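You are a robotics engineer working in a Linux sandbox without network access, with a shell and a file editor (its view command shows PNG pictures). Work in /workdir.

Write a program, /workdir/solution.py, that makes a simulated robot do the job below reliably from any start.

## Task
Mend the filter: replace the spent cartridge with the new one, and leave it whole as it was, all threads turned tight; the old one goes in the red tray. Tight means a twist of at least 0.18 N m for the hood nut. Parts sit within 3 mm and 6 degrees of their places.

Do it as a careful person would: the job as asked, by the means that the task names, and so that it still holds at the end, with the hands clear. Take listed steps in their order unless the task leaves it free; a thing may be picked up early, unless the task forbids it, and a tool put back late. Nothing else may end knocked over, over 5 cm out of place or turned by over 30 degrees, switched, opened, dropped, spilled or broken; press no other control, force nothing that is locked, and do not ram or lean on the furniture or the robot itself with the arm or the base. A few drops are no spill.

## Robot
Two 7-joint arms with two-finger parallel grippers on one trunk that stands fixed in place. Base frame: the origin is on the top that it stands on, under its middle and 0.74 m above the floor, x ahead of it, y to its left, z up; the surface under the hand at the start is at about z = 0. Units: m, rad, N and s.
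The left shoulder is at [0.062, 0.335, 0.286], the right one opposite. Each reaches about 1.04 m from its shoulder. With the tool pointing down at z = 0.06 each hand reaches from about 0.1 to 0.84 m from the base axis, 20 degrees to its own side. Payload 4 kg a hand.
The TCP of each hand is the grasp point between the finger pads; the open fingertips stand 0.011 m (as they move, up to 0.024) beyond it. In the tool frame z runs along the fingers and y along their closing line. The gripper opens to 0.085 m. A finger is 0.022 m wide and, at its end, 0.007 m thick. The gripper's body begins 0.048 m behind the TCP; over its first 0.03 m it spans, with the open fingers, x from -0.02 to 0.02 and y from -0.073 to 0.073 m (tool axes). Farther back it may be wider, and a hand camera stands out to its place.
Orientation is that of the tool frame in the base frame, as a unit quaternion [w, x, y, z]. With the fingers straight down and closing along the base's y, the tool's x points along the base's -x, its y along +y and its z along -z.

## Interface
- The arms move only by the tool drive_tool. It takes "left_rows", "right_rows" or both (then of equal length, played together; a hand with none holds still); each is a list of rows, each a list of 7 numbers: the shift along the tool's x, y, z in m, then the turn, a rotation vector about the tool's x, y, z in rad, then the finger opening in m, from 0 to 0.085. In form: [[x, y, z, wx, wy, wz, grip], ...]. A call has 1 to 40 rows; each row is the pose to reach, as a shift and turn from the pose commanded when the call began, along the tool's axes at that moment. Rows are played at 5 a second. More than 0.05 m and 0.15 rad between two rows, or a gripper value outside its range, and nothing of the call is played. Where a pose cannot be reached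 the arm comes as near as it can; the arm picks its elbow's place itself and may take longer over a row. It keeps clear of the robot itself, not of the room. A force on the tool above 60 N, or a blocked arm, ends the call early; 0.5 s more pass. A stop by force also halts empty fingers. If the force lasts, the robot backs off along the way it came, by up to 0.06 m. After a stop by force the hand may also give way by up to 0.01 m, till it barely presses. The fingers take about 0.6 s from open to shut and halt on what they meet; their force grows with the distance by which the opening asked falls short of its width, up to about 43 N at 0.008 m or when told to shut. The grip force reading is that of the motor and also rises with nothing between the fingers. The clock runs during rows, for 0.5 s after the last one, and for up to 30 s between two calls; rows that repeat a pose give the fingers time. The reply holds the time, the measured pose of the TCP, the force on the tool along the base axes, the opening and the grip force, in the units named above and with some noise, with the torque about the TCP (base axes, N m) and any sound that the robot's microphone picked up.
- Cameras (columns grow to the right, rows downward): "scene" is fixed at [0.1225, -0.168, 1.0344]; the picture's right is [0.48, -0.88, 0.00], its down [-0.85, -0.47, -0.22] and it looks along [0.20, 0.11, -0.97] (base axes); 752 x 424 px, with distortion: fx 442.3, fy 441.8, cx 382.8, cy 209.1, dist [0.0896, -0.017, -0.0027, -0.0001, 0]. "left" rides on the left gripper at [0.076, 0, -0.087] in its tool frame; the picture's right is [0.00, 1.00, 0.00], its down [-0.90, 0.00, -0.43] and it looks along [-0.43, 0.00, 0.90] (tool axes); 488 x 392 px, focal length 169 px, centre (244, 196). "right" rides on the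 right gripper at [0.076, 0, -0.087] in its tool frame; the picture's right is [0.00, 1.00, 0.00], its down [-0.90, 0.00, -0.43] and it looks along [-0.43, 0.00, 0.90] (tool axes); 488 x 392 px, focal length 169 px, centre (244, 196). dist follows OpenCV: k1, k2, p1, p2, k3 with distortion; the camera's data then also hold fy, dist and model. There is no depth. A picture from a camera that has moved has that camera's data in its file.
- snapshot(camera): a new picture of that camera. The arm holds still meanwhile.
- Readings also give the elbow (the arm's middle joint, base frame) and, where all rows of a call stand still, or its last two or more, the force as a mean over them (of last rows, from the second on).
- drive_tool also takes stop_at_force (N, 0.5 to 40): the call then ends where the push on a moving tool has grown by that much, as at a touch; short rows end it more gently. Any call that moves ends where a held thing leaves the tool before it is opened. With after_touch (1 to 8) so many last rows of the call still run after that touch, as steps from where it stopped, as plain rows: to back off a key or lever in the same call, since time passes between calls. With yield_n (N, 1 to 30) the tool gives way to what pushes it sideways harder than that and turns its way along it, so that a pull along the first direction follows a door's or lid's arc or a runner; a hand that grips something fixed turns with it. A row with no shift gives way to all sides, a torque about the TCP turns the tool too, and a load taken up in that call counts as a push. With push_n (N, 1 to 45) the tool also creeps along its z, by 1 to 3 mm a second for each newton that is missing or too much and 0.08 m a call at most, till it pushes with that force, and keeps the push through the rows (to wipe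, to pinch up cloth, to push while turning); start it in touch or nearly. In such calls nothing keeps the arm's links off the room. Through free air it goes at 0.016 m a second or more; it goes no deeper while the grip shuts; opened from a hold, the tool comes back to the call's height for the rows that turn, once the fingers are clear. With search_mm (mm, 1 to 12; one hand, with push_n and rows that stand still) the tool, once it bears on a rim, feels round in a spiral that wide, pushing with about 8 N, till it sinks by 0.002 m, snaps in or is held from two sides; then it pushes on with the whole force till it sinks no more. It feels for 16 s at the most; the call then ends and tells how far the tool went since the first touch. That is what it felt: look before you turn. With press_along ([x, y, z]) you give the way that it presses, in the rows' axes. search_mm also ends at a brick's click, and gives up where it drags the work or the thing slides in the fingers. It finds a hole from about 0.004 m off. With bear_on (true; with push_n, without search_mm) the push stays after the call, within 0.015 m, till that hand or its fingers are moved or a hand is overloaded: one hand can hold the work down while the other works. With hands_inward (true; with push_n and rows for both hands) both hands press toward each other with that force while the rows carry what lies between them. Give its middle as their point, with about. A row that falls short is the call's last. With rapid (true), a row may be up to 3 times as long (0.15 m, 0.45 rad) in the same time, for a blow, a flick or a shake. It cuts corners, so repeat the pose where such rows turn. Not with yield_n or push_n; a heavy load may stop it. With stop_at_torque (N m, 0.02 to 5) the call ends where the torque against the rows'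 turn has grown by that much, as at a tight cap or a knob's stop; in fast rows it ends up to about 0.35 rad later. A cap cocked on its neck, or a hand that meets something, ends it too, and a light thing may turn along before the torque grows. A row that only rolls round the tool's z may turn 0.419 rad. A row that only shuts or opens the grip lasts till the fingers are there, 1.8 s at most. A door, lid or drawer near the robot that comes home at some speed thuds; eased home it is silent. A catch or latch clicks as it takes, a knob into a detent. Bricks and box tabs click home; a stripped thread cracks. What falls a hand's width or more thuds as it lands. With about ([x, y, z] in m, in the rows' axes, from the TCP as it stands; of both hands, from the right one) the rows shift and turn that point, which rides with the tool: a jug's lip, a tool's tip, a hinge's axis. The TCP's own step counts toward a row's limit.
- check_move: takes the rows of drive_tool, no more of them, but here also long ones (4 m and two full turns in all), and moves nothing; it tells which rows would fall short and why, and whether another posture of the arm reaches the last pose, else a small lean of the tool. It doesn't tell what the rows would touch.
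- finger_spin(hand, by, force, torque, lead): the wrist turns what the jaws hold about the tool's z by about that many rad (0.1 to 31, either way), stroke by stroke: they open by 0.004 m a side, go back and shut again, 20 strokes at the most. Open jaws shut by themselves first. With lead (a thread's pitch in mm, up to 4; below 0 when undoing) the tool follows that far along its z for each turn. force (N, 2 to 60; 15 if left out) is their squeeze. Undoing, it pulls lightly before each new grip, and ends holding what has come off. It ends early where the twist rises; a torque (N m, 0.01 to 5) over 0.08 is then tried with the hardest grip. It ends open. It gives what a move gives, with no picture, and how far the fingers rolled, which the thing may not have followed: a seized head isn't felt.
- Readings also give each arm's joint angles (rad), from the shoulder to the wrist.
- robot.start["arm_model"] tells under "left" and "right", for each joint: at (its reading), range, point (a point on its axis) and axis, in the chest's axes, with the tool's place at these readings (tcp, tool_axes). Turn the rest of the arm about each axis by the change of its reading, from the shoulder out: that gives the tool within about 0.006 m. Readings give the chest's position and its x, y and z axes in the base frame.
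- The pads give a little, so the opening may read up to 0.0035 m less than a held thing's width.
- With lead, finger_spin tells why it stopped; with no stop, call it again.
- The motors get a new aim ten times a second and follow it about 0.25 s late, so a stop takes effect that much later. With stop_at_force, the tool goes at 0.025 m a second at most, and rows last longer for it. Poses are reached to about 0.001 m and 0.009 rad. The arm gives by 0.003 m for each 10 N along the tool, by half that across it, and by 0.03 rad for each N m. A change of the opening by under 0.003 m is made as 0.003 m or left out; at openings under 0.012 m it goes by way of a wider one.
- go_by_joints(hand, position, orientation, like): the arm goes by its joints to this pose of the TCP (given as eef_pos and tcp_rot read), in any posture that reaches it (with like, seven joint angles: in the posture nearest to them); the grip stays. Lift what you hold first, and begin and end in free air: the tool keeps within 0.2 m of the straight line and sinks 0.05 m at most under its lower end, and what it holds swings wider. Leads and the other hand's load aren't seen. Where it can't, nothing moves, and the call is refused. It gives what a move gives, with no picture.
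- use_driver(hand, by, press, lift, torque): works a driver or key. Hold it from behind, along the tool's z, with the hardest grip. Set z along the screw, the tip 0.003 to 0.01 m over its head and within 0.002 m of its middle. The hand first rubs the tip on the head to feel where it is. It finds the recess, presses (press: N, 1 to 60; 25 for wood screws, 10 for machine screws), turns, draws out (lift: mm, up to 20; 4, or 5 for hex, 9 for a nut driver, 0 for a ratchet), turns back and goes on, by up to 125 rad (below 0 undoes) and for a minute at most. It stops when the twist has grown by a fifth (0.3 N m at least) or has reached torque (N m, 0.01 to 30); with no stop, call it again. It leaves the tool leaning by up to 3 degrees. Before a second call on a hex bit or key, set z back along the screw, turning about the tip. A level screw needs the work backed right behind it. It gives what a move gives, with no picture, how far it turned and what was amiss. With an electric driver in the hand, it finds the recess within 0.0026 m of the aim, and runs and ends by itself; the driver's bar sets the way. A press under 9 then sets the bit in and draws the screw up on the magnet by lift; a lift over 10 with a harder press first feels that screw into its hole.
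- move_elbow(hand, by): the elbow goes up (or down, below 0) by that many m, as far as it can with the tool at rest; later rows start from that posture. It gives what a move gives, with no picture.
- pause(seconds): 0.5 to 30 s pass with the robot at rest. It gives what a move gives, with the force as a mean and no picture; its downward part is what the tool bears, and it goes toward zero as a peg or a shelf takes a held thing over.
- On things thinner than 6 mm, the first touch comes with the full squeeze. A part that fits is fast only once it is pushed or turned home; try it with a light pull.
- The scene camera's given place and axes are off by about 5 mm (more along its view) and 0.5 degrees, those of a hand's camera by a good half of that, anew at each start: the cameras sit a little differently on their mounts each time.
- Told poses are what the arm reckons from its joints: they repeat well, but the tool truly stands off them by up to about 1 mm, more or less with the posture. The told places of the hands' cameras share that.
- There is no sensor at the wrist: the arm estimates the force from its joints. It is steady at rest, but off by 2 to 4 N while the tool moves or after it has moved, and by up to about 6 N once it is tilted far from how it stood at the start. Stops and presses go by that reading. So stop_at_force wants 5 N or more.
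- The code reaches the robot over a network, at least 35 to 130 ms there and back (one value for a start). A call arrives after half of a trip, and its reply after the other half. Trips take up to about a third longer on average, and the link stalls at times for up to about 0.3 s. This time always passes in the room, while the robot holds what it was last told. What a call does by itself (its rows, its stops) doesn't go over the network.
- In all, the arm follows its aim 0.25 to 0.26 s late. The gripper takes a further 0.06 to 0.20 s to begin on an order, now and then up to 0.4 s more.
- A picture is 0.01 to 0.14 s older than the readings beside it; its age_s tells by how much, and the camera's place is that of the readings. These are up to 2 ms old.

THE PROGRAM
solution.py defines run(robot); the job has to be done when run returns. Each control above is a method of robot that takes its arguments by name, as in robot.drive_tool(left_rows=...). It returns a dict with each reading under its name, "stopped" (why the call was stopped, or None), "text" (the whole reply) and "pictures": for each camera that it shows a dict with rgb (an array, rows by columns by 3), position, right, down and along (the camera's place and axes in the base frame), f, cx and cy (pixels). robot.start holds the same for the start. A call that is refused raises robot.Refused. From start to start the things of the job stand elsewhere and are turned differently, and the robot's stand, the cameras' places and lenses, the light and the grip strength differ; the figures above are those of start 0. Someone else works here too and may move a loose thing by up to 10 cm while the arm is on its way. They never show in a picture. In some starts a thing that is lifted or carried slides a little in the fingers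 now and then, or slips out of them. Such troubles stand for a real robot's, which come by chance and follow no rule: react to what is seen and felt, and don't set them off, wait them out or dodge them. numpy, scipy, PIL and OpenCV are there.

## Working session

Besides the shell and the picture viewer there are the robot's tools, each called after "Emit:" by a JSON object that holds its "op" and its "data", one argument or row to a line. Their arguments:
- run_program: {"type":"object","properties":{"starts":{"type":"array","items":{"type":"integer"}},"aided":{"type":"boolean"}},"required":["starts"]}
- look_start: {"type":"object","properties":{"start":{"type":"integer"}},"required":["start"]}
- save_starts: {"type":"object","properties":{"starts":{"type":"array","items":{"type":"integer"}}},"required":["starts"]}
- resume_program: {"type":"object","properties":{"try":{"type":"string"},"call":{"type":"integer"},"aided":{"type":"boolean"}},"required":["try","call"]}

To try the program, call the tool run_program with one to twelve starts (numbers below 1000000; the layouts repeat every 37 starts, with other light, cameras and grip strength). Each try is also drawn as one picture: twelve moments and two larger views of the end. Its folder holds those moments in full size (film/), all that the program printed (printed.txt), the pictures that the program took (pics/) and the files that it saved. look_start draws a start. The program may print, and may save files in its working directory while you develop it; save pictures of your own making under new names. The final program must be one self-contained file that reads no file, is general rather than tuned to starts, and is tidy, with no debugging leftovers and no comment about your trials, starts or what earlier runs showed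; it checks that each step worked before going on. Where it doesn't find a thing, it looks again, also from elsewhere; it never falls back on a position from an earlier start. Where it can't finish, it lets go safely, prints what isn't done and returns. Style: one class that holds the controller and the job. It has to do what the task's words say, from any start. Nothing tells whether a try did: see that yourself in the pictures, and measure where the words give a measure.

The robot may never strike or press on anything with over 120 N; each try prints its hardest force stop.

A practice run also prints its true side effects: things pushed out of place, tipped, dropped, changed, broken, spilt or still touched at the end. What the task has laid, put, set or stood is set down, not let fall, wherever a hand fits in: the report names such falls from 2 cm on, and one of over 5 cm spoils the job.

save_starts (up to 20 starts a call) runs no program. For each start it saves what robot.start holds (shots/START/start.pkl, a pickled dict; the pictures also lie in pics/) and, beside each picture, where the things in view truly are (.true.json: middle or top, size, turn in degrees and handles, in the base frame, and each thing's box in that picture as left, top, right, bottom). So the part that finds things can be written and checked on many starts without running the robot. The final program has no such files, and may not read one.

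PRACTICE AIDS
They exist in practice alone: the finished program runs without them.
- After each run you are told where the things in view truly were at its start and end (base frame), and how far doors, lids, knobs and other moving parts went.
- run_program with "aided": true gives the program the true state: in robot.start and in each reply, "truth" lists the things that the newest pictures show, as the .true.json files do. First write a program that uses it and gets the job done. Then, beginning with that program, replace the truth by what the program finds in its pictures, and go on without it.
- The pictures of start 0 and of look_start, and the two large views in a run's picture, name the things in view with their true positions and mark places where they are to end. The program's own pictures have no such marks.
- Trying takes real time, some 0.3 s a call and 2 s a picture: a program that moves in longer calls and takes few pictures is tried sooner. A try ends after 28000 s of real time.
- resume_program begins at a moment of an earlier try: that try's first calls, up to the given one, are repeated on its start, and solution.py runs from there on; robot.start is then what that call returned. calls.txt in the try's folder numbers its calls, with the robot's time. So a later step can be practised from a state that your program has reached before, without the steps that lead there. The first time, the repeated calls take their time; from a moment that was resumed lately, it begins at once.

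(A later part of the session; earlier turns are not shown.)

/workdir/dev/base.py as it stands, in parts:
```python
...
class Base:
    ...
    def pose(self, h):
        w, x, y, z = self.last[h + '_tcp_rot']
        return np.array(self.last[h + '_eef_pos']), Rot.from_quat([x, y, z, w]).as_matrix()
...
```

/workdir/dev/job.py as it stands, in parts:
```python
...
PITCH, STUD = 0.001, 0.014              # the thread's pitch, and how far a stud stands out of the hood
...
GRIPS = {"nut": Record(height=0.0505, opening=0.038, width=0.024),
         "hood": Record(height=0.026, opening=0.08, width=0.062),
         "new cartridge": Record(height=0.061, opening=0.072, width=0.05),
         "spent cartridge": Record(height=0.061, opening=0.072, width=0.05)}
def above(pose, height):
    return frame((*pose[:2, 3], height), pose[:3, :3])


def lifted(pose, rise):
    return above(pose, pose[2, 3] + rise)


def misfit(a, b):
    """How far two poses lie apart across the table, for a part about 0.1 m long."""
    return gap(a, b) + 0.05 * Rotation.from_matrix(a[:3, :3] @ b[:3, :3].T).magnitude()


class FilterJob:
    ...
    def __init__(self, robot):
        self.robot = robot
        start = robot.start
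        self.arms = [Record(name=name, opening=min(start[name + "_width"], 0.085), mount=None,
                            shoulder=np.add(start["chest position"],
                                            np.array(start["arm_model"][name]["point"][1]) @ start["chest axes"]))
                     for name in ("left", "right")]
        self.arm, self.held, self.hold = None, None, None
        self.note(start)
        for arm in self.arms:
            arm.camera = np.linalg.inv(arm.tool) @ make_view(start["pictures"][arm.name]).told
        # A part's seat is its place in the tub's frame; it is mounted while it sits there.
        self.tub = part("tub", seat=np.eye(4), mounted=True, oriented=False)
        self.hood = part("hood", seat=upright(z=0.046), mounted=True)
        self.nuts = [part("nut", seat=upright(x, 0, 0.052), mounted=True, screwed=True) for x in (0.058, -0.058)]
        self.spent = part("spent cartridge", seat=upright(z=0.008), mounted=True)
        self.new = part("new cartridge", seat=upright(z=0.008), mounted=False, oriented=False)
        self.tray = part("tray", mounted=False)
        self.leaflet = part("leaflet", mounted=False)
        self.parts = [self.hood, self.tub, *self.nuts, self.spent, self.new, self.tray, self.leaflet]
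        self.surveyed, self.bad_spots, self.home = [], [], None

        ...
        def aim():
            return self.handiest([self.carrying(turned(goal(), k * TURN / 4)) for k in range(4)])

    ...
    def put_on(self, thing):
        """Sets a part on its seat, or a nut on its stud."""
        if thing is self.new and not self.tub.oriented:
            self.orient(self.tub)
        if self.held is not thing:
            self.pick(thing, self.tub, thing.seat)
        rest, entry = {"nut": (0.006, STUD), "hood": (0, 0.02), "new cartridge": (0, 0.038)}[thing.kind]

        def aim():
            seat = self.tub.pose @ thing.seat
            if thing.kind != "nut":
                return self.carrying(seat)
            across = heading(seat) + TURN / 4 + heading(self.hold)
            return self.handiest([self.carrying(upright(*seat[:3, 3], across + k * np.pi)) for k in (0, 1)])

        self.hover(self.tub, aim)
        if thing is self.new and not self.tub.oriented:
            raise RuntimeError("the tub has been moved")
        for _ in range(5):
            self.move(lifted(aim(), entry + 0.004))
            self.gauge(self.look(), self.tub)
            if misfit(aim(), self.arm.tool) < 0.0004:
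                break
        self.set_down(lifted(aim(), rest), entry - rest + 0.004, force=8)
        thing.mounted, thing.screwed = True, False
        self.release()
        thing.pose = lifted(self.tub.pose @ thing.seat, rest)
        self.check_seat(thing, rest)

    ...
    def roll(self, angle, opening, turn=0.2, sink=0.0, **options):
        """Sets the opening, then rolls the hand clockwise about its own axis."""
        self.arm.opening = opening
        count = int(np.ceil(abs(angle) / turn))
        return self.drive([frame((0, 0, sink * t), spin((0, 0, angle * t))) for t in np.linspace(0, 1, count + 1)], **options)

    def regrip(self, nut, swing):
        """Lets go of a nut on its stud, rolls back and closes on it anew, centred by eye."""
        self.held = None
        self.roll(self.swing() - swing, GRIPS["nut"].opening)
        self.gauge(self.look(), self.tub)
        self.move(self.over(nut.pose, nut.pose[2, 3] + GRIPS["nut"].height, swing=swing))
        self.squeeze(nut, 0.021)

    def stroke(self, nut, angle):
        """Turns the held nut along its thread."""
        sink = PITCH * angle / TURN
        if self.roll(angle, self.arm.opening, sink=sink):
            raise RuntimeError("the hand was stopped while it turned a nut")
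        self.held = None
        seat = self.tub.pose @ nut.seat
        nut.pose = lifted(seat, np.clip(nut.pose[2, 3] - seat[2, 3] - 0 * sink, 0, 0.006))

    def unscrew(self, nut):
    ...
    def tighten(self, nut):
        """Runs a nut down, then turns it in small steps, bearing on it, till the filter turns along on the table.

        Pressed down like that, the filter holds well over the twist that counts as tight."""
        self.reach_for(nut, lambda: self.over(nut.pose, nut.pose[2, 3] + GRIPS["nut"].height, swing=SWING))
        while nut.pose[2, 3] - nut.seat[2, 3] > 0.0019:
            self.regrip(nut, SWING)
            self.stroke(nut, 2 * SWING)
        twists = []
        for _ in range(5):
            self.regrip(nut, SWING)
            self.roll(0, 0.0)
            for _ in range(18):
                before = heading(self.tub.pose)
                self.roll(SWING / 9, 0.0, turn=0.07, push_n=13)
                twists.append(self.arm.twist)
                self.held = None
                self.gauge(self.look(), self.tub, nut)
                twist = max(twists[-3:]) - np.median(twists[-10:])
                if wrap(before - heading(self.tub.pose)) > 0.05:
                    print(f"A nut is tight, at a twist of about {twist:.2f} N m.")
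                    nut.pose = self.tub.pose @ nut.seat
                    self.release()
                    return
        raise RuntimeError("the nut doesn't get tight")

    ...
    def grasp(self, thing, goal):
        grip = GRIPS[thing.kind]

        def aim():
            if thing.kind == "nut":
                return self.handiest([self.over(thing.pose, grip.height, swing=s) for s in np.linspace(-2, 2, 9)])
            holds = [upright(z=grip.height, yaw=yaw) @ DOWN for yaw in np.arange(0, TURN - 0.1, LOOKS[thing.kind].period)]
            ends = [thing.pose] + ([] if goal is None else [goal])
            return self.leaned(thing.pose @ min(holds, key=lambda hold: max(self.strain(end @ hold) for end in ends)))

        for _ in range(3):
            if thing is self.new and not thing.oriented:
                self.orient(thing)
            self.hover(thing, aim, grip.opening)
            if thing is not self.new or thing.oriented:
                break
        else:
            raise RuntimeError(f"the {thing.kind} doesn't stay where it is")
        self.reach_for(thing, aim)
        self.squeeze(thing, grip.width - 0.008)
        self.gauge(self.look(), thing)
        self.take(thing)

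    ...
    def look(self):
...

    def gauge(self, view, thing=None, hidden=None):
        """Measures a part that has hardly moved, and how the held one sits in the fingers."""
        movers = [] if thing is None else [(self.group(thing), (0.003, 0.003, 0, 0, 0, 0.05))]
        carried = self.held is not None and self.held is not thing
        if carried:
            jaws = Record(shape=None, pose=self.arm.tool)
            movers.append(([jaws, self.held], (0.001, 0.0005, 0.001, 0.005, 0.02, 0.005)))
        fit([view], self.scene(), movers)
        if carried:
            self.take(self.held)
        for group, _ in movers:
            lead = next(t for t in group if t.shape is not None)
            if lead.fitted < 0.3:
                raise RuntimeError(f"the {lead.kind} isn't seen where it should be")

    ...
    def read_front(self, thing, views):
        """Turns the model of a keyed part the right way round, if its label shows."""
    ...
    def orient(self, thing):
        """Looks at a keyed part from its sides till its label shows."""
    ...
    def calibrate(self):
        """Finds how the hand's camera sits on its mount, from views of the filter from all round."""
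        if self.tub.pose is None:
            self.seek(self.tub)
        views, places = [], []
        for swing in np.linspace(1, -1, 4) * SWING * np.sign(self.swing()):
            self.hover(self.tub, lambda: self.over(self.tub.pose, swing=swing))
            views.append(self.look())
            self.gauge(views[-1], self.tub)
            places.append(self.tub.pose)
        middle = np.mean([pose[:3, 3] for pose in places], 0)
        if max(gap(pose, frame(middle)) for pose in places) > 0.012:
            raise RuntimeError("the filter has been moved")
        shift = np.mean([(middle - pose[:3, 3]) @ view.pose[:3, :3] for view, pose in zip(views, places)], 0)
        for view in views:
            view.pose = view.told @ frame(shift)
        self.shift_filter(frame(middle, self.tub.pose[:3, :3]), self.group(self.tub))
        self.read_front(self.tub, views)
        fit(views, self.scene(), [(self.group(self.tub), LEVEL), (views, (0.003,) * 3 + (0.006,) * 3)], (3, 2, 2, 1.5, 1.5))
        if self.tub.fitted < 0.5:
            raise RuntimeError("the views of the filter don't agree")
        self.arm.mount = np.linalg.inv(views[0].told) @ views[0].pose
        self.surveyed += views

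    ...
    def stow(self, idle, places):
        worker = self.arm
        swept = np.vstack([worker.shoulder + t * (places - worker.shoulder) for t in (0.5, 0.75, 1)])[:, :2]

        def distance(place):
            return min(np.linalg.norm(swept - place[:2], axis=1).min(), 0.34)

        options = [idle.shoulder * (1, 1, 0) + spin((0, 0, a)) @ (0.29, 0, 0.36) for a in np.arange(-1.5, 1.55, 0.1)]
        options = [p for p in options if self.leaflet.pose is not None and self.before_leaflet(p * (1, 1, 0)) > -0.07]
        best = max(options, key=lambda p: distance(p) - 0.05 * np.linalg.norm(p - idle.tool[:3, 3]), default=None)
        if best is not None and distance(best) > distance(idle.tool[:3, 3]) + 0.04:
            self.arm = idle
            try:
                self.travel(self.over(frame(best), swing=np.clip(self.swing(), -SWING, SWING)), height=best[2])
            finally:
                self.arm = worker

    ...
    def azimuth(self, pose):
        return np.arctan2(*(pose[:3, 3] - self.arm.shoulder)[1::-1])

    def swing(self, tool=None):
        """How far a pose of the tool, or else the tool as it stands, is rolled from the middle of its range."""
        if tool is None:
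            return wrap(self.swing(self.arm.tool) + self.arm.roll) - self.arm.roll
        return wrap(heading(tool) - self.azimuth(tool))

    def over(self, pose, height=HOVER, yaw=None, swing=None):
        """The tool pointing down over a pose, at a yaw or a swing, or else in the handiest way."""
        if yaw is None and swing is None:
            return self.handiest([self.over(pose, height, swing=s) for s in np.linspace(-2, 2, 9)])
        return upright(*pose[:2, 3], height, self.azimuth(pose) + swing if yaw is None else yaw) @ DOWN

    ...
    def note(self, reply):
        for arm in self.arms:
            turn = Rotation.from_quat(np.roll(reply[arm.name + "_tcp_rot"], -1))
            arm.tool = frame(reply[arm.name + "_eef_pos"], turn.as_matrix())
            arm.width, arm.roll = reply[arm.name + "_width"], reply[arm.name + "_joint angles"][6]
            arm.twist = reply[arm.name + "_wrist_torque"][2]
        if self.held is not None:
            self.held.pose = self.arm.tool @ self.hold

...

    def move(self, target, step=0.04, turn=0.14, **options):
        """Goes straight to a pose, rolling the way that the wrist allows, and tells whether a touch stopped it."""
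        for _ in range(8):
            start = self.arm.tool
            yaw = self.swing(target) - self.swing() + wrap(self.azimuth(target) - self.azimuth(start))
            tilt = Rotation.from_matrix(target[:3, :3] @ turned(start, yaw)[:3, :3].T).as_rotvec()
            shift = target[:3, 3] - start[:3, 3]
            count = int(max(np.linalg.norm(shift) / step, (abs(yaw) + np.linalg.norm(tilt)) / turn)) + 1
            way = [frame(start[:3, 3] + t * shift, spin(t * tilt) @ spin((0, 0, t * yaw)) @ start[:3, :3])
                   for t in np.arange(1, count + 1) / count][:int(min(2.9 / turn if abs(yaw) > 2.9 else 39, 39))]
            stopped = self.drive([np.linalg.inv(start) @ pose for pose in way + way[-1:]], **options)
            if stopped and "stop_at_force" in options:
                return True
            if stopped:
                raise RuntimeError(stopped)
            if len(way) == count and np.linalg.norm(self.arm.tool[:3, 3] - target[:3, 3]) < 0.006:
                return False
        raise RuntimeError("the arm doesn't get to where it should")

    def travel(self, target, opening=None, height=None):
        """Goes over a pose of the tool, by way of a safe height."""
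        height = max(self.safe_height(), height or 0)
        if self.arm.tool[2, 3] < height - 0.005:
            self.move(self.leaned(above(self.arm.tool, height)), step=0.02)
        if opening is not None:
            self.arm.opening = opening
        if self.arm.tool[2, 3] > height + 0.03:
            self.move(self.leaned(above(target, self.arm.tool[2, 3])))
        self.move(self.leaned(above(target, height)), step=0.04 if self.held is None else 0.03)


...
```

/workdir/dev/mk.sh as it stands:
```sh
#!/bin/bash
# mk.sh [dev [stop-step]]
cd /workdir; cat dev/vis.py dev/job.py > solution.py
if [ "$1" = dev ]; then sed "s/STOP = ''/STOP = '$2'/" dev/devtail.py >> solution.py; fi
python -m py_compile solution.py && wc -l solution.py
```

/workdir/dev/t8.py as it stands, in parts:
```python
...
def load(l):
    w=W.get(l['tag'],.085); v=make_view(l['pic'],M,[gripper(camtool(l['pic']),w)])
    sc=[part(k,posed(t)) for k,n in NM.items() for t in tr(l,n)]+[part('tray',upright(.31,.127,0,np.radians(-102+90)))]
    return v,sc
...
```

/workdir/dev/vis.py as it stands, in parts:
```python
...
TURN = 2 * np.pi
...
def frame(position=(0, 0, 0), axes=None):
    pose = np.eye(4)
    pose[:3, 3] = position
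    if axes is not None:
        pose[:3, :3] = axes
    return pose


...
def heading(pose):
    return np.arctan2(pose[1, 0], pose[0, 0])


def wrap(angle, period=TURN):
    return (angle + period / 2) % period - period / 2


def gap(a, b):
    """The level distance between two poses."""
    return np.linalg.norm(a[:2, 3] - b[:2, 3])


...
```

```bash
cd /workdir && cut -c1-260 runs/016_start0/log.txt | head -70; echo; cut -c1-420 runs/016_start7/log.txt | head -24
```

```text
0 0.0 STEP find the parts
0 0.0   spot 0.8 True [0.57 0.59 0.71] leafl [601.8, -170.0, 129.9] -90.4 tilt60.0 f0.43 ERR [-17.2, 6.0, -3.1] yaw -91.0 tilt 0
0 0.0   spot 0.8 True [0.89 0.31 0.95] tub [234.7, -103.2, 33.0] -53.8 tilt0.0 f0.53 ERR [-1.3, 3.8, -0.0] yaw -54.0 tilt 0
0 0.0   spot 0.8 True [0.97 0.97 0.47] tray [310.0, 130.4, 4.0] 78.4 tilt0.0 f0.04 ERR [-0.0, 3.4, 0.0] yaw -102.0 tilt None
0 0.0   spot 0.8 True [0.34 0.74 0.64] new c [376.0, -124.1, 28.0] -25.4 tilt0.0 f0.76 ERR [-0.0, 1.9, 0.0] yaw 65.0 tilt 0
1 17.8    . l 10 [0.3078, -0.1313, -0.0006, 0.0004, 0.002, 0.4099, 0.085]  -> [0.2341, -0.103, 0.3306] w 0.0853 g 0.3 F [-0.4, 0.3, 1.3] T 0.02 j7 2.159
2 19.5    . l 6 [-0.0004, -0.0008, 0.1906, 0.0043, 0.0011, -0.0029, 0.085]  -> [0.2342, -0.1046, 0.1401] w 0.0853 g 0.3 F [-0.3, -0.1, 0.9] T -0.06 j7 2.056
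3 19.5   spot 0.0 True [0.92] tub [234.3, -105.2, 33.0] -54.8 tilt0.0 f0.66 ERR [-1.7, 1.8, 0.0] yaw -54.0 tilt 0
4 19.5   gauge tub [234.1, -105.2, 33.0] -54.7 tilt0.0 f0.63 ERR [-1.9, 1.8, 0.0] yaw -54.0 tilt 0  
5 23.4    . l 13 [-0.0006, -0.0007, 0.0, -0.0027, -0.0073, -1.5683, 0.085]  -> [0.2349, -0.1044, 0.1401] w 0.0853 g 0.1 F [-0.3, -0.7, 1.7] T -0.14 j7 0.731
6 23.4   spot 0.0 True [0.92] tub [235.0, -108.4, 33.0] -54.7 tilt0.0 f0.75 ERR [-1.0, -1.4, -0.0] yaw -54.0 tilt 0
7 23.4   gauge tub [235.0, -108.3, 33.0] -54.7 tilt0.0 f0.76 ERR [-1.0, -1.3, -0.0] yaw -54.0 tilt 0  
8 27.4    . l 13 [0.0038, -0.001, -0.0002, -0.0069, -0.0001, -1.5689, 0.085]  -> [0.2341, -0.109, 0.1405] w 0.0853 g 0.1 F [-1.5, -0.4, 1.3] T -0.22 j7 -0.586
9 27.4   spot 0.0 True [0.92] tub [238.3, -107.9, 33.0] -54.9 tilt0.0 f0.59 ERR [2.3, -0.9, -0.0] yaw -54.0 tilt 0
10 27.4   gauge tub [238.2, -108.0, 33.0] -54.9 tilt0.0 f0.58 ERR [2.2, -1.0, -0.0] yaw -54.0 tilt 0  
11 31.4    . l 13 [0.0033, -0.0014, 0.0, -0.0006, 0.0036, -1.578, 0.085]  -> [0.2378, -0.1088, 0.1404] w 0.0853 g 0.1 F [-0.8, -0.8, 0.4] T -0.13 j7 -1.899
12 31.4   spot 0.0 True [0.93] tub [237.4, -104.5, 33.0] -54.6 tilt0.0 f0.71 ERR [1.4, 2.5, -0.0] yaw -54.0 tilt 0
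13 31.4   gauge tub [237.8, -104.3, 33.0] -54.6 tilt0.0 f0.67 ERR [1.8, 2.7, -0.0] yaw -54.0 tilt 0  
13 31.4   mount left [-1.   1.5  0.9] [-4.2  3.   0.6] tub [236.3, -106.4, 33.0] -54.7 tilt0.0 f0.67 ERR [0.3, 0.6, 0.0] yaw -54.0 tilt 0 False
13 31.4 STEP take the first nut off
14 37.8    . l 21 [-0.0175, 0.0281, 0.0001, 0.0001, 0.0001, 2.7596, 0.038]  -> [0.2566, -0.1364, 0.1403] w 0.0375 g 0.0 F [-1.9, 1.2, 1.3] T -0.06 j7 0.422
15 41.3    . l 15 [0.017, -0.0136, 0.0003, 0.0, 0.0, 1.9287, 0.038]  -> [0.2707, -0.1532, 0.14] w 0.0375 g 0.1 F [-0.6, 0.0, -0.1] T -0.08 j7 2.082
16 41.3   spot 0.0 True [0.91] tub [236.4, -106.7, 33.0] -54.7 tilt0.0 f0.84 ERR [0.4, 0.3, -0.0] yaw -54.0 tilt 0
17 42.7    . l 2 [-0.0003, -0.0009, 0.0, -0.0036, 0.0009, 0.0005, 0.038]  -> [0.2698, -0.1545, 0.1402] w 0.0375 g 0.1 F [-0.1, -0.1, 0.1] T -0.09 j7 2.082
18 45.1    . l 9 [-0.0001, 0.0004, 0.0377, 0.0012, -0.0043, 0.001, 0.038] {'stop_at_force': 10} -> [0.2705, -0.1537, 0.1018] w 0.0375 g 0.1 F [-0.3, 0.6, 1.7] T -0.07 j7 2.049
19 45.1   gauge tub [236.7, -106.4, 33.0] -54.6 tilt0.0 f0.90 ERR [0.7, 0.6, -0.0] yaw -54.0 tilt 0  
20 46.4    . l 2 [-0.0, -0.0, -0.0008, 0.0047, 0.0048, 0.0009, 0.038]  -> [0.2707, -0.1538, 0.1031] w 0.0375 g 0.1 F [0.9, -0.4, 0.9] T -0.07 j7 2.058
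21 47.3    . l 2 [0.0, 0.0, 0.0, 0.0, 0.0, -0.0005, 0.038]  -> [0.2706, -0.1537, 0.103] w 0.0375 g 0.1 F [0.9, -0.4, 0.9] T -0.08 j7 2.058
22 47.3   gauge tub [236.6, -106.5, 33.0] -54.7 tilt0.0 f0.89 ERR [0.6, 0.5, -0.0] yaw -54.0 tilt 0  
23 48.6    . l 2 [0.0002, -0.0002, 0.0004, -0.0019, -0.0002, 0.0011, 0.038]  -> [0.2697, -0.1543, 0.1031] w 0.0375 g 0.0 F [0.8, -0.5, 0.6] T -0.06 j7 2.054
24 49.6    . l 1 [0.0, 0.0, 0.0, 0.0, 0.0, 0.0, 0.021]  -> [0.2697, -0.1542, 0.1031] w 0.0251 g 17.1 F [0.8, 0.0, 0.8] T -0.06 j7 2.056
25 55.6    . l 25 [0.0, 0.0, -0.0008, 0.0, 0.0, -4.7124, 0.021]  -> [0.2702, -0.1543, 0.104] w 0.0251 g 20.7 F [-0.1, -0.2, 0.3] T -0.08 j7 -1.873
26 61.6    . l 25 [0.0, 0.0, 0.0, -0.0, -0.0, 4.7111, 0.038]  -> [0.269, -0.1538, 0.1033] w 0.0383 g 0.1 F [-2.3, 0.3, 0.8] T -0.01 j7 2.068
27 61.6   gauge tub [237.2, -106.0, 33.0] -54.4 tilt0.0 f0.94 ERR [1.2, 1.0, -0.0] yaw -54.0 tilt 0  
28 62.9    . l 2 [-0.0017, 0.0008, -0.0002, -0.0021, -0.0006, -0.0061, 0.038]  -> [0.2722, -0.1537, 0.1037] w 0.0383 g 0.2 F [-2.3, 0.3, 1.1] T -0.03 j7 2.063
29 64.1    . l 1 [0.0, 0.0, 0.0, 0.0, 0.0, 0.0, 0.021]  -> [0.2726, -0.1536, 0.1038] w 0.0251 g 15.9 F [0.6, -1.2, 1.2] T -0.05 j7 2.066
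30 69.7    . l 25 [0.0, 0.0, -0.0008, 0.0, 0.0, -4.7124, 0.021]  -> [0.2724, -0.1539, 0.1052] w 0.0243 g 17.2 F [-0.4, -1.0, 1.4] T -0.12 j7 -1.869
31 75.6    . l 25 [0.0, 0.0, 0.0, 0.0, 0.0, 4.7159, 0.038]  -> [0.2721, -0.1539, 0.1041] w 0.0383 g 0.0 F [0.0, -0.4, 0.6] T -0.13 j7 2.058
32 75.6   gauge tub [236.8, -107.0, 33.0] -51.4 tilt0.0 f0.88 ERR [-0.2, 1.0, -0.0] yaw -51.0 tilt 0  
33 76.9    . l 2 [-0.0009, 0.0018, -0.0008, -0.0002, 0.0008, -0.0067, 0.038]  -> [0.2734, -0.152, 0.1054] w 0.0383 g 0.1 F [-0.8, 0.0, 0.3] T -0.14 j7 2.049
34 77.9    . l 1 [0.0, 0.0, 0.0, 0.0, 0.0, 0.0, 0.021]  -> [0.2736, -0.1521, 0.1055] w 0.024 g 15.8 F [-0.6, 0.9, 0.7] T -0.1 j7 2.049
35 83.4    . l 25 [0.0, 0.0, -0.0008, 0.0, 0.0, -4.7124, 0.021]  -> [0.2734, -0.1526, 0.1062] w 0.024 g 16.8 F [-1.1, 0.9, 0.2] T -0.06 j7 -1.869
36 89.5    . l 25 [0.0, 0.0, 0.0, 0.0, 0.0, 4.7188, 0.038]  -> [0.2733, -0.1525, 0.1054] w 0.0383 g 0.0 F [0.3, 0.4, 0.7] T -0.2 j7 2.07
37 89.5   gauge tub [237.0, -107.4, 33.0] -51.2 tilt0.0 f0.83 ERR [0.0, 0.6, -0.0] yaw -51.0 tilt 0  
38 91.0    . l 2 [-0.0005, 0.0001, -0.0001, 0.0047, -0.0019, -0.0066, 0.038]  -> [0.2742, -0.1525, 0.1062] w 0.0383 g 0.1 F [-0.1, 0.7, 1.4] T -0.12 j7 2.065
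39 92.1    . l 1 [0.0, 0.0, 0.0, 0.0, 0.0, 0.0, 0.021]  -> [0.2735, -0.1528, 0.1064] w 0.024 g 16.6 F [-1.9, 0.0, 1.4] T -0.11 j7 2.065
40 97.7    . l 25 [0.0, 0.0, -0.0008, 0.0, 0.0, -4.7124, 0.021]  -> [0.2737, -0.153, 0.107] w 0.024 g 16.5 F [-1.0, -1.4, 1.2] T -0.03 j7 -1.859
41 103.5    . l 25 [0.0, 0.0, 0.0, 0.0, 0.0, 4.7157, 0.038]  -> [0.2742, -0.1528, 0.1072] w 0.0383 g 0.1 F [0.3, 0.0, 1.7] T 0.02 j7 2.063
42 103.5   gauge tub [237.2, -107.5, 33.0] -50.7 tilt0.0 f0.83 ERR [0.2, 0.5, -0.0] yaw -51.0 tilt 0  
43 104.7    . l 2 [0.0, 0.0003, 0.0008, -0.0051, 0.0024, -0.0028, 0.038]  -> [0.2734, -0.1522, 0.1061] w 0.0383 g 0.1 F [1.0, -0.2, 1.3] T -0.08 j7 2.061
44 106.1    . l 1 [0.0, 0.0, 0.0, 0.0, 0.0, 0.0, 0.021]  -> [0.2739, -0.1524, 0.1061] w 0.024 g 17.2 F [-0.3, -1.1, 1.7] T -0.06 j7 2.063
45 111.7    . l 25 [0.0, 0.0, -0.0008, 0.0, 0.0, -4.7124, 0.021]  -> [0.2734, -0.152, 0.1068] w 0.024 g 16.5 F [0.1, 0.6, 1.1] T 0.0 j7 -1.862
46 117.6    . l 25 [0.0, 0.0, 0.0, 0.0, 0.0, 4.7183, 0.038]  -> [0.2736, -0.1525, 0.1075] w 0.0383 g 0.1 F [-1.0, -1.0, 0.3] T -0.08 j7 2.07
47 117.6   gauge tub [235.8, -107.7, 33.0] -49.9 tilt0.0 f0.77 ERR [-0.2, 1.3, -0.0] yaw -50.0 tilt 0  
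48 118.9    . l 2 [0.0002, -0.0001, 0.0004, 0.0013, 0.0016, -0.0008, 0.038]  -> [0.2737, -0.1525, 0.1062] w 0.0383 g 0.0 F [-1.0, -0.5, 0.0] T -0.07 j7 2.066
49 119.9    . l 1 [0.0, 0.0, 0.0, 0.0, 0.0, 0.0, 0.021]  -> [0.2741, -0.1525, 0.1064] w 0.024 g 16.2 F [0.5, -1.3, 0.3] T -0.07 j7 2.07
50 125.4    . l 25 [0.0, 0.0, -0.0008, 0.0, 0.0, -4.7124, 0.021]  -> [0.2737, -0.1525, 0.1072] w 0.024 g 16.1 F [-0.3, -0.1, -0.4] T -0.08 j7 -1.866
51 131.3    . l 25 [0.0, 0.0, 0.0, 0.0, 0.0, 4.7126, 0.038]  -> [0.2737, -0.152, 0.107] w 0.0383 g 0.2 F [0.2, 0.2, 0.7] T -0.11 j7 2.075
52 131.3   gauge tub [235.4, -108.0, 33.0] -48.5 tilt0.0 f0.81 ERR [0.4, 1.0, -0.0] yaw -48.0 tilt 0  
53 132.7    . l 2 [-0.0004, 0.0005, -0.0005, -0.0001, -0.0079, -0.0084, 0.038]  -> [0.2746, -0.1516, 0.1074] w 0.0383 g 0.1 F [0.3, 0.3, 0.0] T -0.11 j7 2.056
54 133.8    . l 1 [0.0, 0.0, 0.0, 0.0, 0.0, 0.0, 0.021]  -> [0.2743, -0.1521, 0.1077] w 0.024 g 17.3 F [0.3, 0.0, -0.6] T -0.11 j7 2.056
55 139.4    . l 25 [0.0, 0.0, -0.0008, 0.0, 0.0, -4.7124, 0.021]  -> [0.2746, -0.152, 0.1085] w 0.024 g 17.0 F [0.1, 0.6, 1.7] T -0.14 j7 -1.876
56 145.1    . l 25 [0.0, 0.0, 0.0, 0.0, 0.0, 4.7135, 0.038]  -> [0.2743, -0.152, 0.1088] w 0.0383 g 0.0 F [0.5, -0.1, -0.2] T -0.09 j7 2.068
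57 145.1   gauge tub [236.3, -108.1, 33.0] -48.0 tilt0.0 f0.74 ERR [0.3, 0.9, -0.0] yaw -48.0 tilt 0  
58 146.4    . l 2 [-0.0006, 0.001, 0.0002, -0.0018, 0.003, -0.0039, 0.038]  -> [0.275, -0.1516, 0.1085] w 0.0383 g 0.0 F [-0.2, 0.0, 0.0] T -0.11 j7 2.066
59 147.8    . l 1 [0.0, 0.0, 0.0, 0.0, 0.0, 0.0, 0.021]  -> [0.2758, -0.1511, 0.1085] w 0.024 g 20.5 F [0.5, -1.6, -0.6] T -0.12 j7 2.061
60 153.3    . l 25 [0.0, 0.0, -0.0008, 0.0, 0.0, -4.7124, 0.021]  -> [0.2756, -0.1515, 0.1091] w 0.024 g 21.0 F [1.5, 2.4, 0.6] T -0.2 j7 -1.866
61 159.1    . l 25 [0.0, 0.0, 0.0, 0.0, 0.0, 4.7213, 0.038]  -> [0.275, -0.1513, 0.1091] w 0.0383 g 0.0 F [0.1, 0.5, 0.7] T -0.25 j7 2.082
62 159.1   gauge tub [236.4, -108.1, 33.0] -47.3 tilt0.0 f0.73 ERR [0.4, 0.9, -0.0] yaw -47.0 tilt 0  
63 160.3    . l 2 [-0.0011, 0.0005, 0.0002, 0.0049, -0.0008, -0.0085, 0.038]  -> [0.2765, -0.1511, 0.1091] w 0.0383 g 0.0 F [-0.7, 1.7, 1.4] T -0.24 j7 2.068

0 0.0 STEP find the parts
0 0.0   spot 0.8 True [0.61 0.48 0.43] leafl [714.4, 153.4, 129.9] -137.6 tilt60.0 f0.46 ERR [-18.6, 4.4, -3.1] yaw -138.0 tilt 0
0 0.0   spot 0.8 True [0.89 0.89 0.91] tub [495.4, 380.9, 33.0] 67.3 tilt0.0 f0.36 ERR [2.4, -2.1, -0.0] yaw -113.0 tilt 0
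0 0.0   spot 0.8 True [0.95 0.95 0.46] tray [728.4, 466.4, 4.0] 36.1 tilt0.0 f0.06 ERR [5.4, -1.6, 0.0] yaw -146.0 tilt None
0 0.0   spot 0.8 False [0.38 0.41 0.3 ] new cartridge None
1 20.1    . r 21 [0.0, -0.0, -0.0361, -0.0, -0.0, -2.7925, 0.085]  -> [0.3691, 0.0714, 0.3004] w 0.0851 g 0.1 F [-1.6, 0.7, 1.4] T 0.07 j7 3.061
2 20.9    . r 21 [-0.0003, -0.0, -0.0361, -0.0133, -0.0003, -2.793, 0.085]  -> [0.3676, 0.0714, 0.3005] w 0.0851 g 0.0 F [-1.1, -0.5, 1.5] T 0.04 j7 3.067
3 21.8    . r 21 [-0.0002, -0.0009, -0.0361, -0.0133, -0.0003, -2.7879, 0.085]  -> [0.3665, 0.0709, 0.2993] w 0.0851 g 0.0 F [-1.4, 0.5, 0.5] T -0.01 j7 3.061
4 22.6    . r 21 [-0.0004, -0.0016, -0.0368, -0.0133, -0.0003, -2.7879, 0.085]  -> [0.3662, 0.0708, 0.2994] w 0.0851 g 0.1 F [-1.8, 0.6, 0.5] T 0.08 j7 3.063
5 23.4    . r 21 [-0.0005, -0.0022, -0.0367, -0.0095, -0.0347, -2.7825, 0.085]  -> [0.3647, 0.0705, 0.2992] w 0.0851 g 0.0 F [-1.7, 0.3, 1.2] T -0.01 j7 3.067
6 24.2    . r 21 [-0.0006, -0.0031, -0.0368, -0.0122, -0.0268, -2.7775, 0.085]  -> [0.3638, 0.0704, 0.2985] w 0.0851 g 0.0 F [-2.6, -0.4, 0.8] T -0.06 j7 3.058
7 25.0    . r 21 [-0.0006, -0.0037, -0.0372, -0.0146, -0.0322, -2.7765, 0.085]  -> [0.3636, 0.0694, 0.2984] w 0.0851 g 0.0 F [-2.0, -0.2, 0.5] T 0.12 j7 3.06
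8 25.8    . r 21 [-0.0014, -0.004, -0.0373, -0.0271, -0.0459, -2.7719, 0.085]  -> [0.362, 0.0698, 0.2981] w 0.0851 g 0.1 F [-1.2, 0.0, 0.4] T 0.05 j7 3.065
8 25.8 TROUBLE the arm doesn't get to where it should ['survey', 'choose_arm', 'stow', 'travel', 'move']
9 26.8    . l 2 [-0.0, -0.0, 0.0, -0.0, -0.0, -0.0, 0.085]  -> [0.4774, 0.5001, 0.3167] w 0.0851 g 0.0 F [0.0, -0.2, -0.1] T -0.01 j7 -2.532
9 26.8   spot 0.8 False [0.38 0.41 0.  ] new cartridge None
10 29.5    . r 5 [-0.0008, -0.0008, -0.0619, 0.0, -0.0, 0.0, 0.085]  -> [0.361, 0.069, 0.3053] w 0.0851 g 0.1 F [-1.4, -0.3, 0.0] T -0.11 j7 3.06
11 30.3    . r 4 [-0.0014, -0.0019, -0.0547, -0.0001, -0.0, -0.0085, 0.085]  -> [0.3598, 0.0682, 0.3133] w 0.0851 g 0.1 F [-0.5, 1.7, -0.9] T 0.06 j7 3.061
12 31.1    . r 4 [-0.0023, -0.0033, -0.0466, -0.005, 0.0095, -0.0085, 0.085]  -> [0.3583, 0.0679, 0.3203] w 0.0851 g 0.1 F [0.0, 1.0, -1.4] T -0.04 j7 3.056
13 31.9    . r 3 [-0.0023, -0.0046, -0.0396, -0.0035, 0.0081, -0.0171, 0.085]  -> [0.3575, 0.0682, 0.3233] w 0.0851 g 0.0 F [0.5, 1.5, -0.1] T 0.13 j7 3.058
14 32.7    . r 3 [-0.0018, -0.0054, -0.0366, -0.005, 0.0094, -0.0171, 0.085]  -> [0.3559, 0.0672, 0.3259] w 0.0851 g 0.0 F [0.7, 1.1, -0.5] T 0.04 j7 3.063
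15 33.5    . r 3 [-0.0026, -0.0071, -0.0339, -0.005, 0.0094, -0.0171, 0.085]  -> [0.3564, 0.0674, 0.329] w 0.0851 g 0.1 F [-0.6, 1.0, -0.4] T 0.01 j7 3.061
16 34.3    . r 3 [-0.0025, -0.0068, -0.0308, -0.0152, 0.013, -0.0184, 0.085]  -> [0.3554, 0.0676, 0.3311] w 0.0851 g 0.0 F [-1.1, 0.2, 0.3] T -0.07 j7 3.061
17 35.0    . r 3 [-0.0021, -0.0077, -0.0287, -0.0152, 0.013, -0.0184, 0.085]  -> [0.3553, 0.0674, 0.3331] w 0.0851 g 0.1 F [0.1, -0.2, -0.3] T -0.2 j7 3.056
```

```bash
cd /workdir && cut -c1-460 runs/016_start11/log.txt | head -12; echo;  cut -c1-460 runs/016_start13/log.txt | head -12; python - <<'E'
import pickle
for s in (7,11,13):
    f=open(f'runs/016_start{s}/trace.pkl','rb'); pickle.load(f)
    for k in range(2): print(pickle.load(f)[2]['text'].replace('\n',' | ')[:1200])
E
```

```text
0 0.0 STEP find the parts
0 0.0   spot 0.8 True [0.51 0.58 0.48] leafl [546.4, 261.7, 129.9] -3.8 tilt60.0 f0.11 ERR [10.4, -11.3, -3.1] yaw -5.0 tilt 0
0 0.0   spot 0.8 True [0.88 0.9  0.92] tub [476.0, 49.5, 33.0] -8.8 tilt0.0 f0.63 ERR [3.0, 0.5, 0.0] yaw -9.0 tilt 0
0 0.0   spot 0.8 True [0.96 0.93 0.7 ] tray [190.0, 80.0, 4.0] 27.1 tilt0.0 f0.05 ERR [11.0, 4.0, 0.0] yaw 26.0 tilt None
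0 0.0   spot 0.8 True [0.32 0.63 0.65] new c [463.8, -75.6, 28.0] -36.5 tilt0.0 f0.90 ERR [3.8, -0.6, -0.0] yaw -36.0 tilt 0
1 18.0    . l 4 [-0.0001, 0.0001, -0.0505, -0.0, -0.0, -0.0, 0.085]  -> [0.4103, 0.209, 0.3599] w 0.0851 g 0.0 F [0.1, -0.9, 1.0] T -0.17 j7 2.723
2 19.8    . l 6 [0.0664, 0.0687, -0.0002, -0.0006, 0.0019, -0.5854, 0.085]  -> [0.3438, 0.2776, 0.3601] w 0.0851 g 0.1 F [0.7, -1.6, 0.6] T 0.1 j7 2.412
3 23.0    . r 12 [-0.0424, 0.202, -0.0004, -0.0016, -0.0015, -1.5316, 0.085]  -> [0.4718, 0.0328, 0.2641] w 0.0851 g 0.1 F [-1.3, -0.2, -0.2] T 0.03 j7 3.054
4 23.9    . r 3 [-0.0172, -0.0012, -0.0009, 0.0015, 0.0042, -0.1377, 0.085]  -> [0.4707, 0.0335, 0.265] w 0.0851 g 0.1 F [-1.9, -0.4, 0.1] T -0.03 j7 3.061
5 24.7    . r 2 [-0.0167, -0.0025, -0.0001, 0.0001, 0.0028, -0.1293, 0.085]  -> [0.4709, 0.0336, 0.2639] w 0.0851 g 0.0 F [-0.2, -0.2, 1.0] T -0.12 j7 3.063
6 25.5    . r 2 [-0.0165, -0.0024, -0.0011, -0.0056, 0.0058, -0.1237, 0.085]  -> [0.4695, 0.0349, 0.2639] w 0.0851 g 0.1 F [-0.7, -1.1, -0.8] T -0.07 j7 3.06
7 26.3    . r 2 [-0.0155, -0.004, -0.0011, -0.0056, 0.0029, -0.1237, 0.085]  -> [0.4684, 0.0355, 0.2637] w 0.0851 g 0.0 F [0.0, 0.6, 0.9] T -0.09 j7 3.063

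0 0.0 STEP find the parts
0 0.0   spot 0.8 True [0.52 0.59 0.5 ] leafl [495.6, 30.1, 129.9] -90.4 tilt60.0 f0.40 ERR [-10.4, 5.1, -3.1] yaw -91.0 tilt 0
0 0.0   spot 0.8 True [0.91 0.91 0.94] tub [266.9, -67.5, 33.0] 69.0 tilt0.0 f0.61 ERR [0.9, -1.5, 0.0] yaw -111.0 tilt 0
0 0.0   spot 0.8 True [0.97 0.98 0.51] tray [242.0, 217.6, 4.0] -90.0 tilt0.0 f0.10 ERR [-10.0, 0.6, -0.0] yaw -89.0 tilt None
0 0.0   spot 0.8 True [0.63 0.2  0.41] new c [163.1, -207.4, 28.0] 24.1 tilt0.0 f0.17 ERR [-2.9, 4.6, -0.0] yaw -156.0 tilt 0
1 17.8    . r 21 [0.0, 0.0, -0.0435, -0.0, -0.0, -2.7925, 0.085]  -> [0.4485, -0.3045, 0.2808] w 0.0853 g 0.1 F [-0.2, -2.8, -1.5] T 0.04 j7 3.06
2 18.6    . r 21 [0.0002, -0.0009, -0.0428, -0.0, -0.0, -2.7525, 0.085]  -> [0.4478, -0.3041, 0.2801] w 0.0853 g 0.0 F [0.4, -2.1, -1.7] T 0.04 j7 3.058
3 19.4    . r 21 [0.0002, -0.0014, -0.0432, -0.009, -0.0092, -2.751, 0.085]  -> [0.4469, -0.3034, 0.2801] w 0.0853 g 0.0 F [0.5, -2.3, -2.4] T -0.05 j7 3.061
4 20.2    . r 21 [0.0003, -0.002, -0.0432, -0.009, -0.0092, -2.7471, 0.085]  -> [0.446, -0.3026, 0.2801] w 0.0853 g 0.2 F [0.2, -2.4, -1.9] T -0.01 j7 3.063
5 21.0    . r 21 [0.0007, -0.0029, -0.0432, 0.0052, -0.0316, -2.7422, 0.085]  -> [0.4451, -0.3022, 0.279] w 0.0853 g 0.1 F [-0.1, -2.1, -1.2] T 0.07 j7 3.06
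6 21.8    . r 21 [0.0008, -0.0034, -0.0438, 0.0052, -0.0316, -2.7422, 0.085]  -> [0.4446, -0.3017, 0.279] w 0.0853 g 0.0 F [0.7, -2.9, -1.8] T 0.02 j7 3.063
7 22.6    . r 21 [0.0009, -0.0038, -0.0437, 0.0053, -0.0316, -2.7377, 0.085]  -> [0.4435, -0.3009, 0.2791] w 0.0853 g 0.1 F [-0.7, -2.2, -2.2] T 0.02 j7 3.065
time: 20.1 | left_eef_pos: [0.4775, 0.5001, 0.3168] | left_tcp_rot: [-0.001, 0.001, 1.0, 0.001] | left_ft_force: [0.0, -0.2, -0.1] | left_wrist_torque: [0.03, 0.0, -0.01] | left_width: 0.0851 | left_grasp_force: 0.1 | left_joint angles: [0.061, 0.379, 0.668, 1.424, -0.23, 1.419, -2.532] | left_elbow: [0.2191, 0.327, 0.6751] | right_eef_pos: [0.3691, 0.0714, 0.3004] | right_tcp_rot: [-0.001, 0.742, -0.67, -0.002] | right_ft_force: [-1.6, 0.7, 1.4] | right_wrist_torque: [-0.15, -0.3, 0.07] | right_width: 0.0851 | right_grasp_force: 0.1 | right_joint angles: [0.38, 1.161, -1.958, 1.218, 1.278, 2.047, 3.061] | right_elbow: [0.4219, -0.201, 0.4591] | right hand out of reach, approached as far as the arm can: row 13 (row 13: joint 6, 7 at its end (1 is at the shoulder); short by 0.002 m and 0.14 rad) | right joints allow a turn about the tool's z of: [6.283, 0.0] | chest position: [0.0001, 0.0, 0.2857] | chest axes: [[1.0, 0.0, 0.0], [0.0, 1.0, 0.0], [0.0, 0.0, 1.0]]
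time: 20.9 | left_eef_pos: [0.4774, 0.5001, 0.3167] | left_tcp_rot: [-0.001, 0.001, 1.0, 0.001] | left_ft_force: [0.0, -0.2, -0.1] | left_wrist_torque: [0.04, 0.0, -0.01] | left_width: 0.0851 | left_grasp_force: 0.1 | left_joint angles: [0.061, 0.379, 0.668, 1.424, -0.23, 1.419, -2.532] | left_elbow: [0.2191, 0.327, 0.6751] | right_eef_pos: [0.3676, 0.0714, 0.3005] | right_tcp_rot: [-0.001, 0.745, -0.667, -0.002] | right_ft_force: [-1.1, -0.5, 1.5] | right_wrist_torque: [-0.01, -0.29, 0.04] | right_width: 0.0851 | right_grasp_force: 0.0 | right_joint angles: [0.382, 1.159, -1.957, 1.218, 1.276, 2.047, 3.067] | right_elbow: [0.4211, -0.1999, 0.4601] | right hand out of reach, approached as far as the arm can: row 1 (row 1: joint 6, 7 at its end (1 is at the shoulder); short by 0.002 m and 0.14 rad) | right joints allow a turn about the tool's z of: [6.283, 0.0] | chest position: [0.0001, 0.0, 0.2857] | chest axes: [[1.0, 0.0, 0.0], [0.0, 1.0, 0.0], [0.0, 0.0, 1.0]]
time: 18.0 | left_eef_pos: [0.4103, 0.209, 0.3599] | left_tcp_rot: [0.001, 0.0, 1.0, 0.0] | left_ft_force: [0.1, -0.9, 1.0] | left_wrist_torque: [0.27, -0.02, -0.17] | left_width: 0.0851 | left_grasp_force: 0.0 | left_joint angles: [-0.091, 0.169, -0.508, 1.527, 0.084, 1.466, 2.723] | left_elbow: [0.1272, 0.3419, 0.7011] | right_eef_pos: [0.4336, -0.1526, 0.2651] | right_tcp_rot: [0.0, 0.0, 1.0, -0.001] | right_ft_force: [0.0, 0.0, 0.0] | right_wrist_torque: [0.0, 0.0, 0.0] | right_width: 0.0851 | right_grasp_force: 0.0 | right_joint angles: [-0.066, 0.377, -0.71, 1.632, 0.258, 1.23, 2.445] | right_elbow: [0.21, -0.3469, 0.679] | left joints allow a turn about the tool's z of: [0.349, -5.934] | chest position: [0.0, -0.0001, 0.2857] | chest axes: [[1.0, 0.0, 0.0], [0.0, 1.0, 0.0], [0.0, 0.0, 1.0]]
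time: 19.8 | left_eef_pos: [0.3438, 0.2776, 0.3601] | left_tcp_rot: [0.001, -0.287, 0.958, 0.0] | left_ft_force: [0.7, -1.6, 0.6] | left_wrist_torque: [0.5, 0.01, 0.1] | left_width: 0.0851 | left_grasp_force: 0.1 | left_joint angles: [-0.225, -0.052, -0.374, 1.735, -0.019, 1.452, 2.412] | left_elbow: [0.0352, 0.3299, 0.706] | right_eef_pos: [0.4336, -0.1525, 0.2651] | right_tcp_rot: [0.0, 0.0, 1.0, -0.001] | right_ft_force: [-0.1, 0.0, 0.0] | right_wrist_torque: [0.0, -0.02, 0.0] | right_width: 0.0851 | right_grasp_force: 0.0 | right_joint angles: [-0.066, 0.377, -0.71, 1.632, 0.258, 1.23, 2.445] | right_elbow: [0.21, -0.3469, 0.679] | left joints allow a turn about the tool's z of: [0.524, -5.411] | chest position: [0.0, -0.0001, 0.2857] | chest axes: [[1.0, 0.0, 0.0], [0.0, 1.0, 0.0], [0.0, 0.0, 1.0]]
time: 17.8 | left_eef_pos: [0.4517, 0.0865, 0.3195] | left_tcp_rot: [0.0, -0.001, 1.0, 0.0] | left_ft_force: [-0.2, -0.7, -0.2] | left_wrist_torque: [0.11, -0.02, -0.05] | left_width: 0.0853 | left_grasp_force: 0.1 | left_joint angles: [0.305, 0.396, -0.382, 1.353, 0.147, 1.421, 2.459] | left_elbow: [0.2142, 0.288, 0.675] | right_eef_pos: [0.4485, -0.3045, 0.2808] | right_tcp_rot: [0.0, -0.561, 0.828, 0.0] | right_ft_force: [-0.2, -2.8, -1.5] | right_wrist_torque: [0.47, -0.08, 0.04] | right_width: 0.0853 | right_grasp_force: 0.1 | right_joint angles: [-0.618, 1.21, -2.135, 1.667, 1.103, 2.053, 3.06] | right_elbow: [0.371, -0.569, 0.439] | right hand out of reach, approached as far as the arm can: row 9 (row 9: joint 6, 7 at its end (1 is at the shoulder); short by 0.002 m and 0.07 rad) | right joints allow a turn about the tool's z of: [6.283, 0.0] | chest position: [0.0001, 0.0001, 0.2858] | chest axes: [[1.0, 0.0, 0.0], [0.0, 1.0, 0.0], [0.0, 0.0, 1.0]]
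time: 18.6 | left_eef_pos: [0.4517, 0.0865, 0.3193] | left_tcp_rot: [0.0, 0.0, 1.0, 0.0] | left_ft_force: [-0.2, -0.7, -0.2] | left_wrist_torque: [0.11, -0.02, -0.01] | left_width: 0.0853 | left_grasp_force: 0.1 | left_joint angles: [0.305, 0.396, -0.382, 1.353, 0.147, 1.421, 2.459] | left_elbow: [0.2142, 0.288, 0.675] | right_eef_pos: [0.4478, -0.3041, 0.2801] | right_tcp_rot: [0.002, -0.562, 0.827, 0.0] | right_ft_force: [0.4, -2.1, -1.7] | right_wrist_torque: [0.31, 0.09, 0.04] | right_width: 0.0853 | right_grasp_force: 0.0 | right_joint angles: [-0.62, 1.211, -2.136, 1.674, 1.103, 2.049, 3.058] | right_elbow: [0.37, -0.5699, 0.4392] | right hand out of reach, approached as far as the arm can: row 1 (row 1: joint 6, 7 at its end (1 is at the shoulder); short by 0.003 m and 0.14 rad) | right joints allow a turn about the tool's z of: [6.283, 0.0] | chest position: [0.0001, 0.0001, 0.2858] | chest axes: [[1.0, 0.0, 0.0], [0.0, 1.0, 0.0], [0.0, 0.0, 1.0]]
```

```bash
cd /workdir && cat > dev/ed.py <<'E'
def edit(path, *pairs):
    s=open(path).read()
    for a,b in zip(pairs[::2],pairs[1::2]):
        assert s.count(a)==1,(s.count(a),a)
        s=s.replace(a,b)
    open(path,'w').write(s)
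def between(path,a,b,new):
    s=open(path).read(); assert s.count(a)==1,(s.count(a),a); i=s.index(a); j=s.index(b,i+1)
    open(path,'w').write(s[:i]+new+s[j:])
E
python - <<'E'
import sys; sys.path.insert(0,'dev')
from ed import *
import pickle
st=pickle.load(open('shots/0/start.pkl','rb')); print(st['arm_model']['right']['axis'][6],st['arm_model']['right']['tool_axes'])
J='dev/job.py'
between(J,'        self.arms = [Record(name=name','        self.arm, self.held','''        self.arms = []
        for name in ("left", "right"):
            model = start["arm_model"][name]
            self.arms.append(Record(name=name, opening=min(start[name + "_width"], 0.085), mount=None,
                                    shoulder=start["chest position"] + np.array(model["point"][1]) @ start["chest axes"],
                                    sense=np.sign(np.dot(model["axis"][6], model["tool_axes"][2]))))
''')
edit(J,'reply[arm.name + "_joint angles"][6]','arm.sense * reply[arm.name + "_joint angles"][6]',
'''    def move(self, target, step=0.04, turn=0.14, **options):
        """Goes straight to a pose, rolling the way that the wrist allows, and tells whether a touch stopped it."""
        for _ in range(8):
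            start = self.arm.tool
            yaw = self.swing(target) - self.swing() + wrap(self.azimuth(target) - self.azimuth(start))
''','''    def move(self, target, step=0.04, turn=0.14, **options):
        """Goes straight to a pose, rolling the way that the wrist allows, and tells whether a touch stopped it."""
        for _ in range(4):
            start = self.arm.tool
            yaw = wrap(heading(target) - heading(start))
            if gap(target, start) > 0.02 or abs(yaw) > 0.3:
                yaw = self.swing(target) - self.swing() + wrap(self.azimuth(target) - self.azimuth(start))
''',
'''    def travel(self''','''    def settle(self, target, within=0.0004):
        """Goes to a pose close by, and corrects what the arm misses."""
        self.move(target, step=0.01)
        for _ in range(4):
            if gap(target, self.arm.tool) < within:
                break
            self.move(frame(target[:3, 3], self.arm.tool[:3, :3]))

    def travel(self''',
'''        self.move(self.over(nut.pose, nut.pose[2, 3] + GRIPS["nut"].height, swing=swing))''','''        self.settle(self.over(nut.pose, nut.pose[2, 3] + GRIPS["nut"].height, swing=swing), 0.0006)''',
'''        self.gauge(self.look(), thing)
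        self.move(aim())''','''        self.gauge(self.look(), thing)
        self.settle(aim(), 0.0006)''',
'''            self.move(lifted(aim(), entry + 0.004))
            self.gauge(self.look(), self.tub)
            if misfit(aim(), self.arm.tool) < 0.0004:''','''            self.settle(lifted(aim(), entry + 0.004))
            self.gauge(self.look(), self.tub)
            if misfit(aim(), self.arm.tool) < 0.0009:''',
'''        views, places = [], []
''','''        if not self.tub.oriented:
            self.orient(self.tub)
        views, places = [], []
''',
'''        self.read_front(self.tub, views)
''','',
'''        if best is not None and distance(best) > distance(idle.tool[:3, 3]) + 0.04:''','''        if best is not None and distance(idle.tool[:3, 3]) < min(distance(best) - 0.03, 0.28):''',
'''seat[2, 3] - 0 * sink''','''seat[2, 3]''',
'''        sink = PITCH * angle / TURN
        if self.roll(angle, self.arm.opening, sink=sink):
            raise RuntimeError("the hand was stopped while it turned a nut")
        self.held = None
        seat = self.tub.pose @ nut.seat
        nut.pose = lifted(seat, np.clip(nut.pose[2, 3] - seat[2, 3], 0, 0.006))
''','''        sink = PITCH * angle / TURN
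        self.held = None
        nut.pose = above(nut.pose, np.clip(nut.pose[2, 3] - sink, nut.seat[2, 3], nut.seat[2, 3] + 0.006))
        if self.roll(angle, self.arm.opening, sink=sink):
            raise RuntimeError("the hand was stopped while it turned a nut")
''',
'''            self.roll(0, 0.0)
''','''            self.held = None
            self.roll(0, 0.0)
''','''                self.held = None
                self.gauge(self.look(), self.tub, nut)''','''                self.gauge(self.look(), self.tub)''',
'def gauge(self, view, thing=None, hidden=None):','def gauge(self, view, thing=None):')
E
dev/mk.sh dev
```

```text
[0.0008, -0.0002, 1.0] [[-1.0, -0.0014, 0.0008], [-0.0014, 1.0, 0.0002], [-0.0008, 0.0002, -1.0]]
1195 solution.py
```

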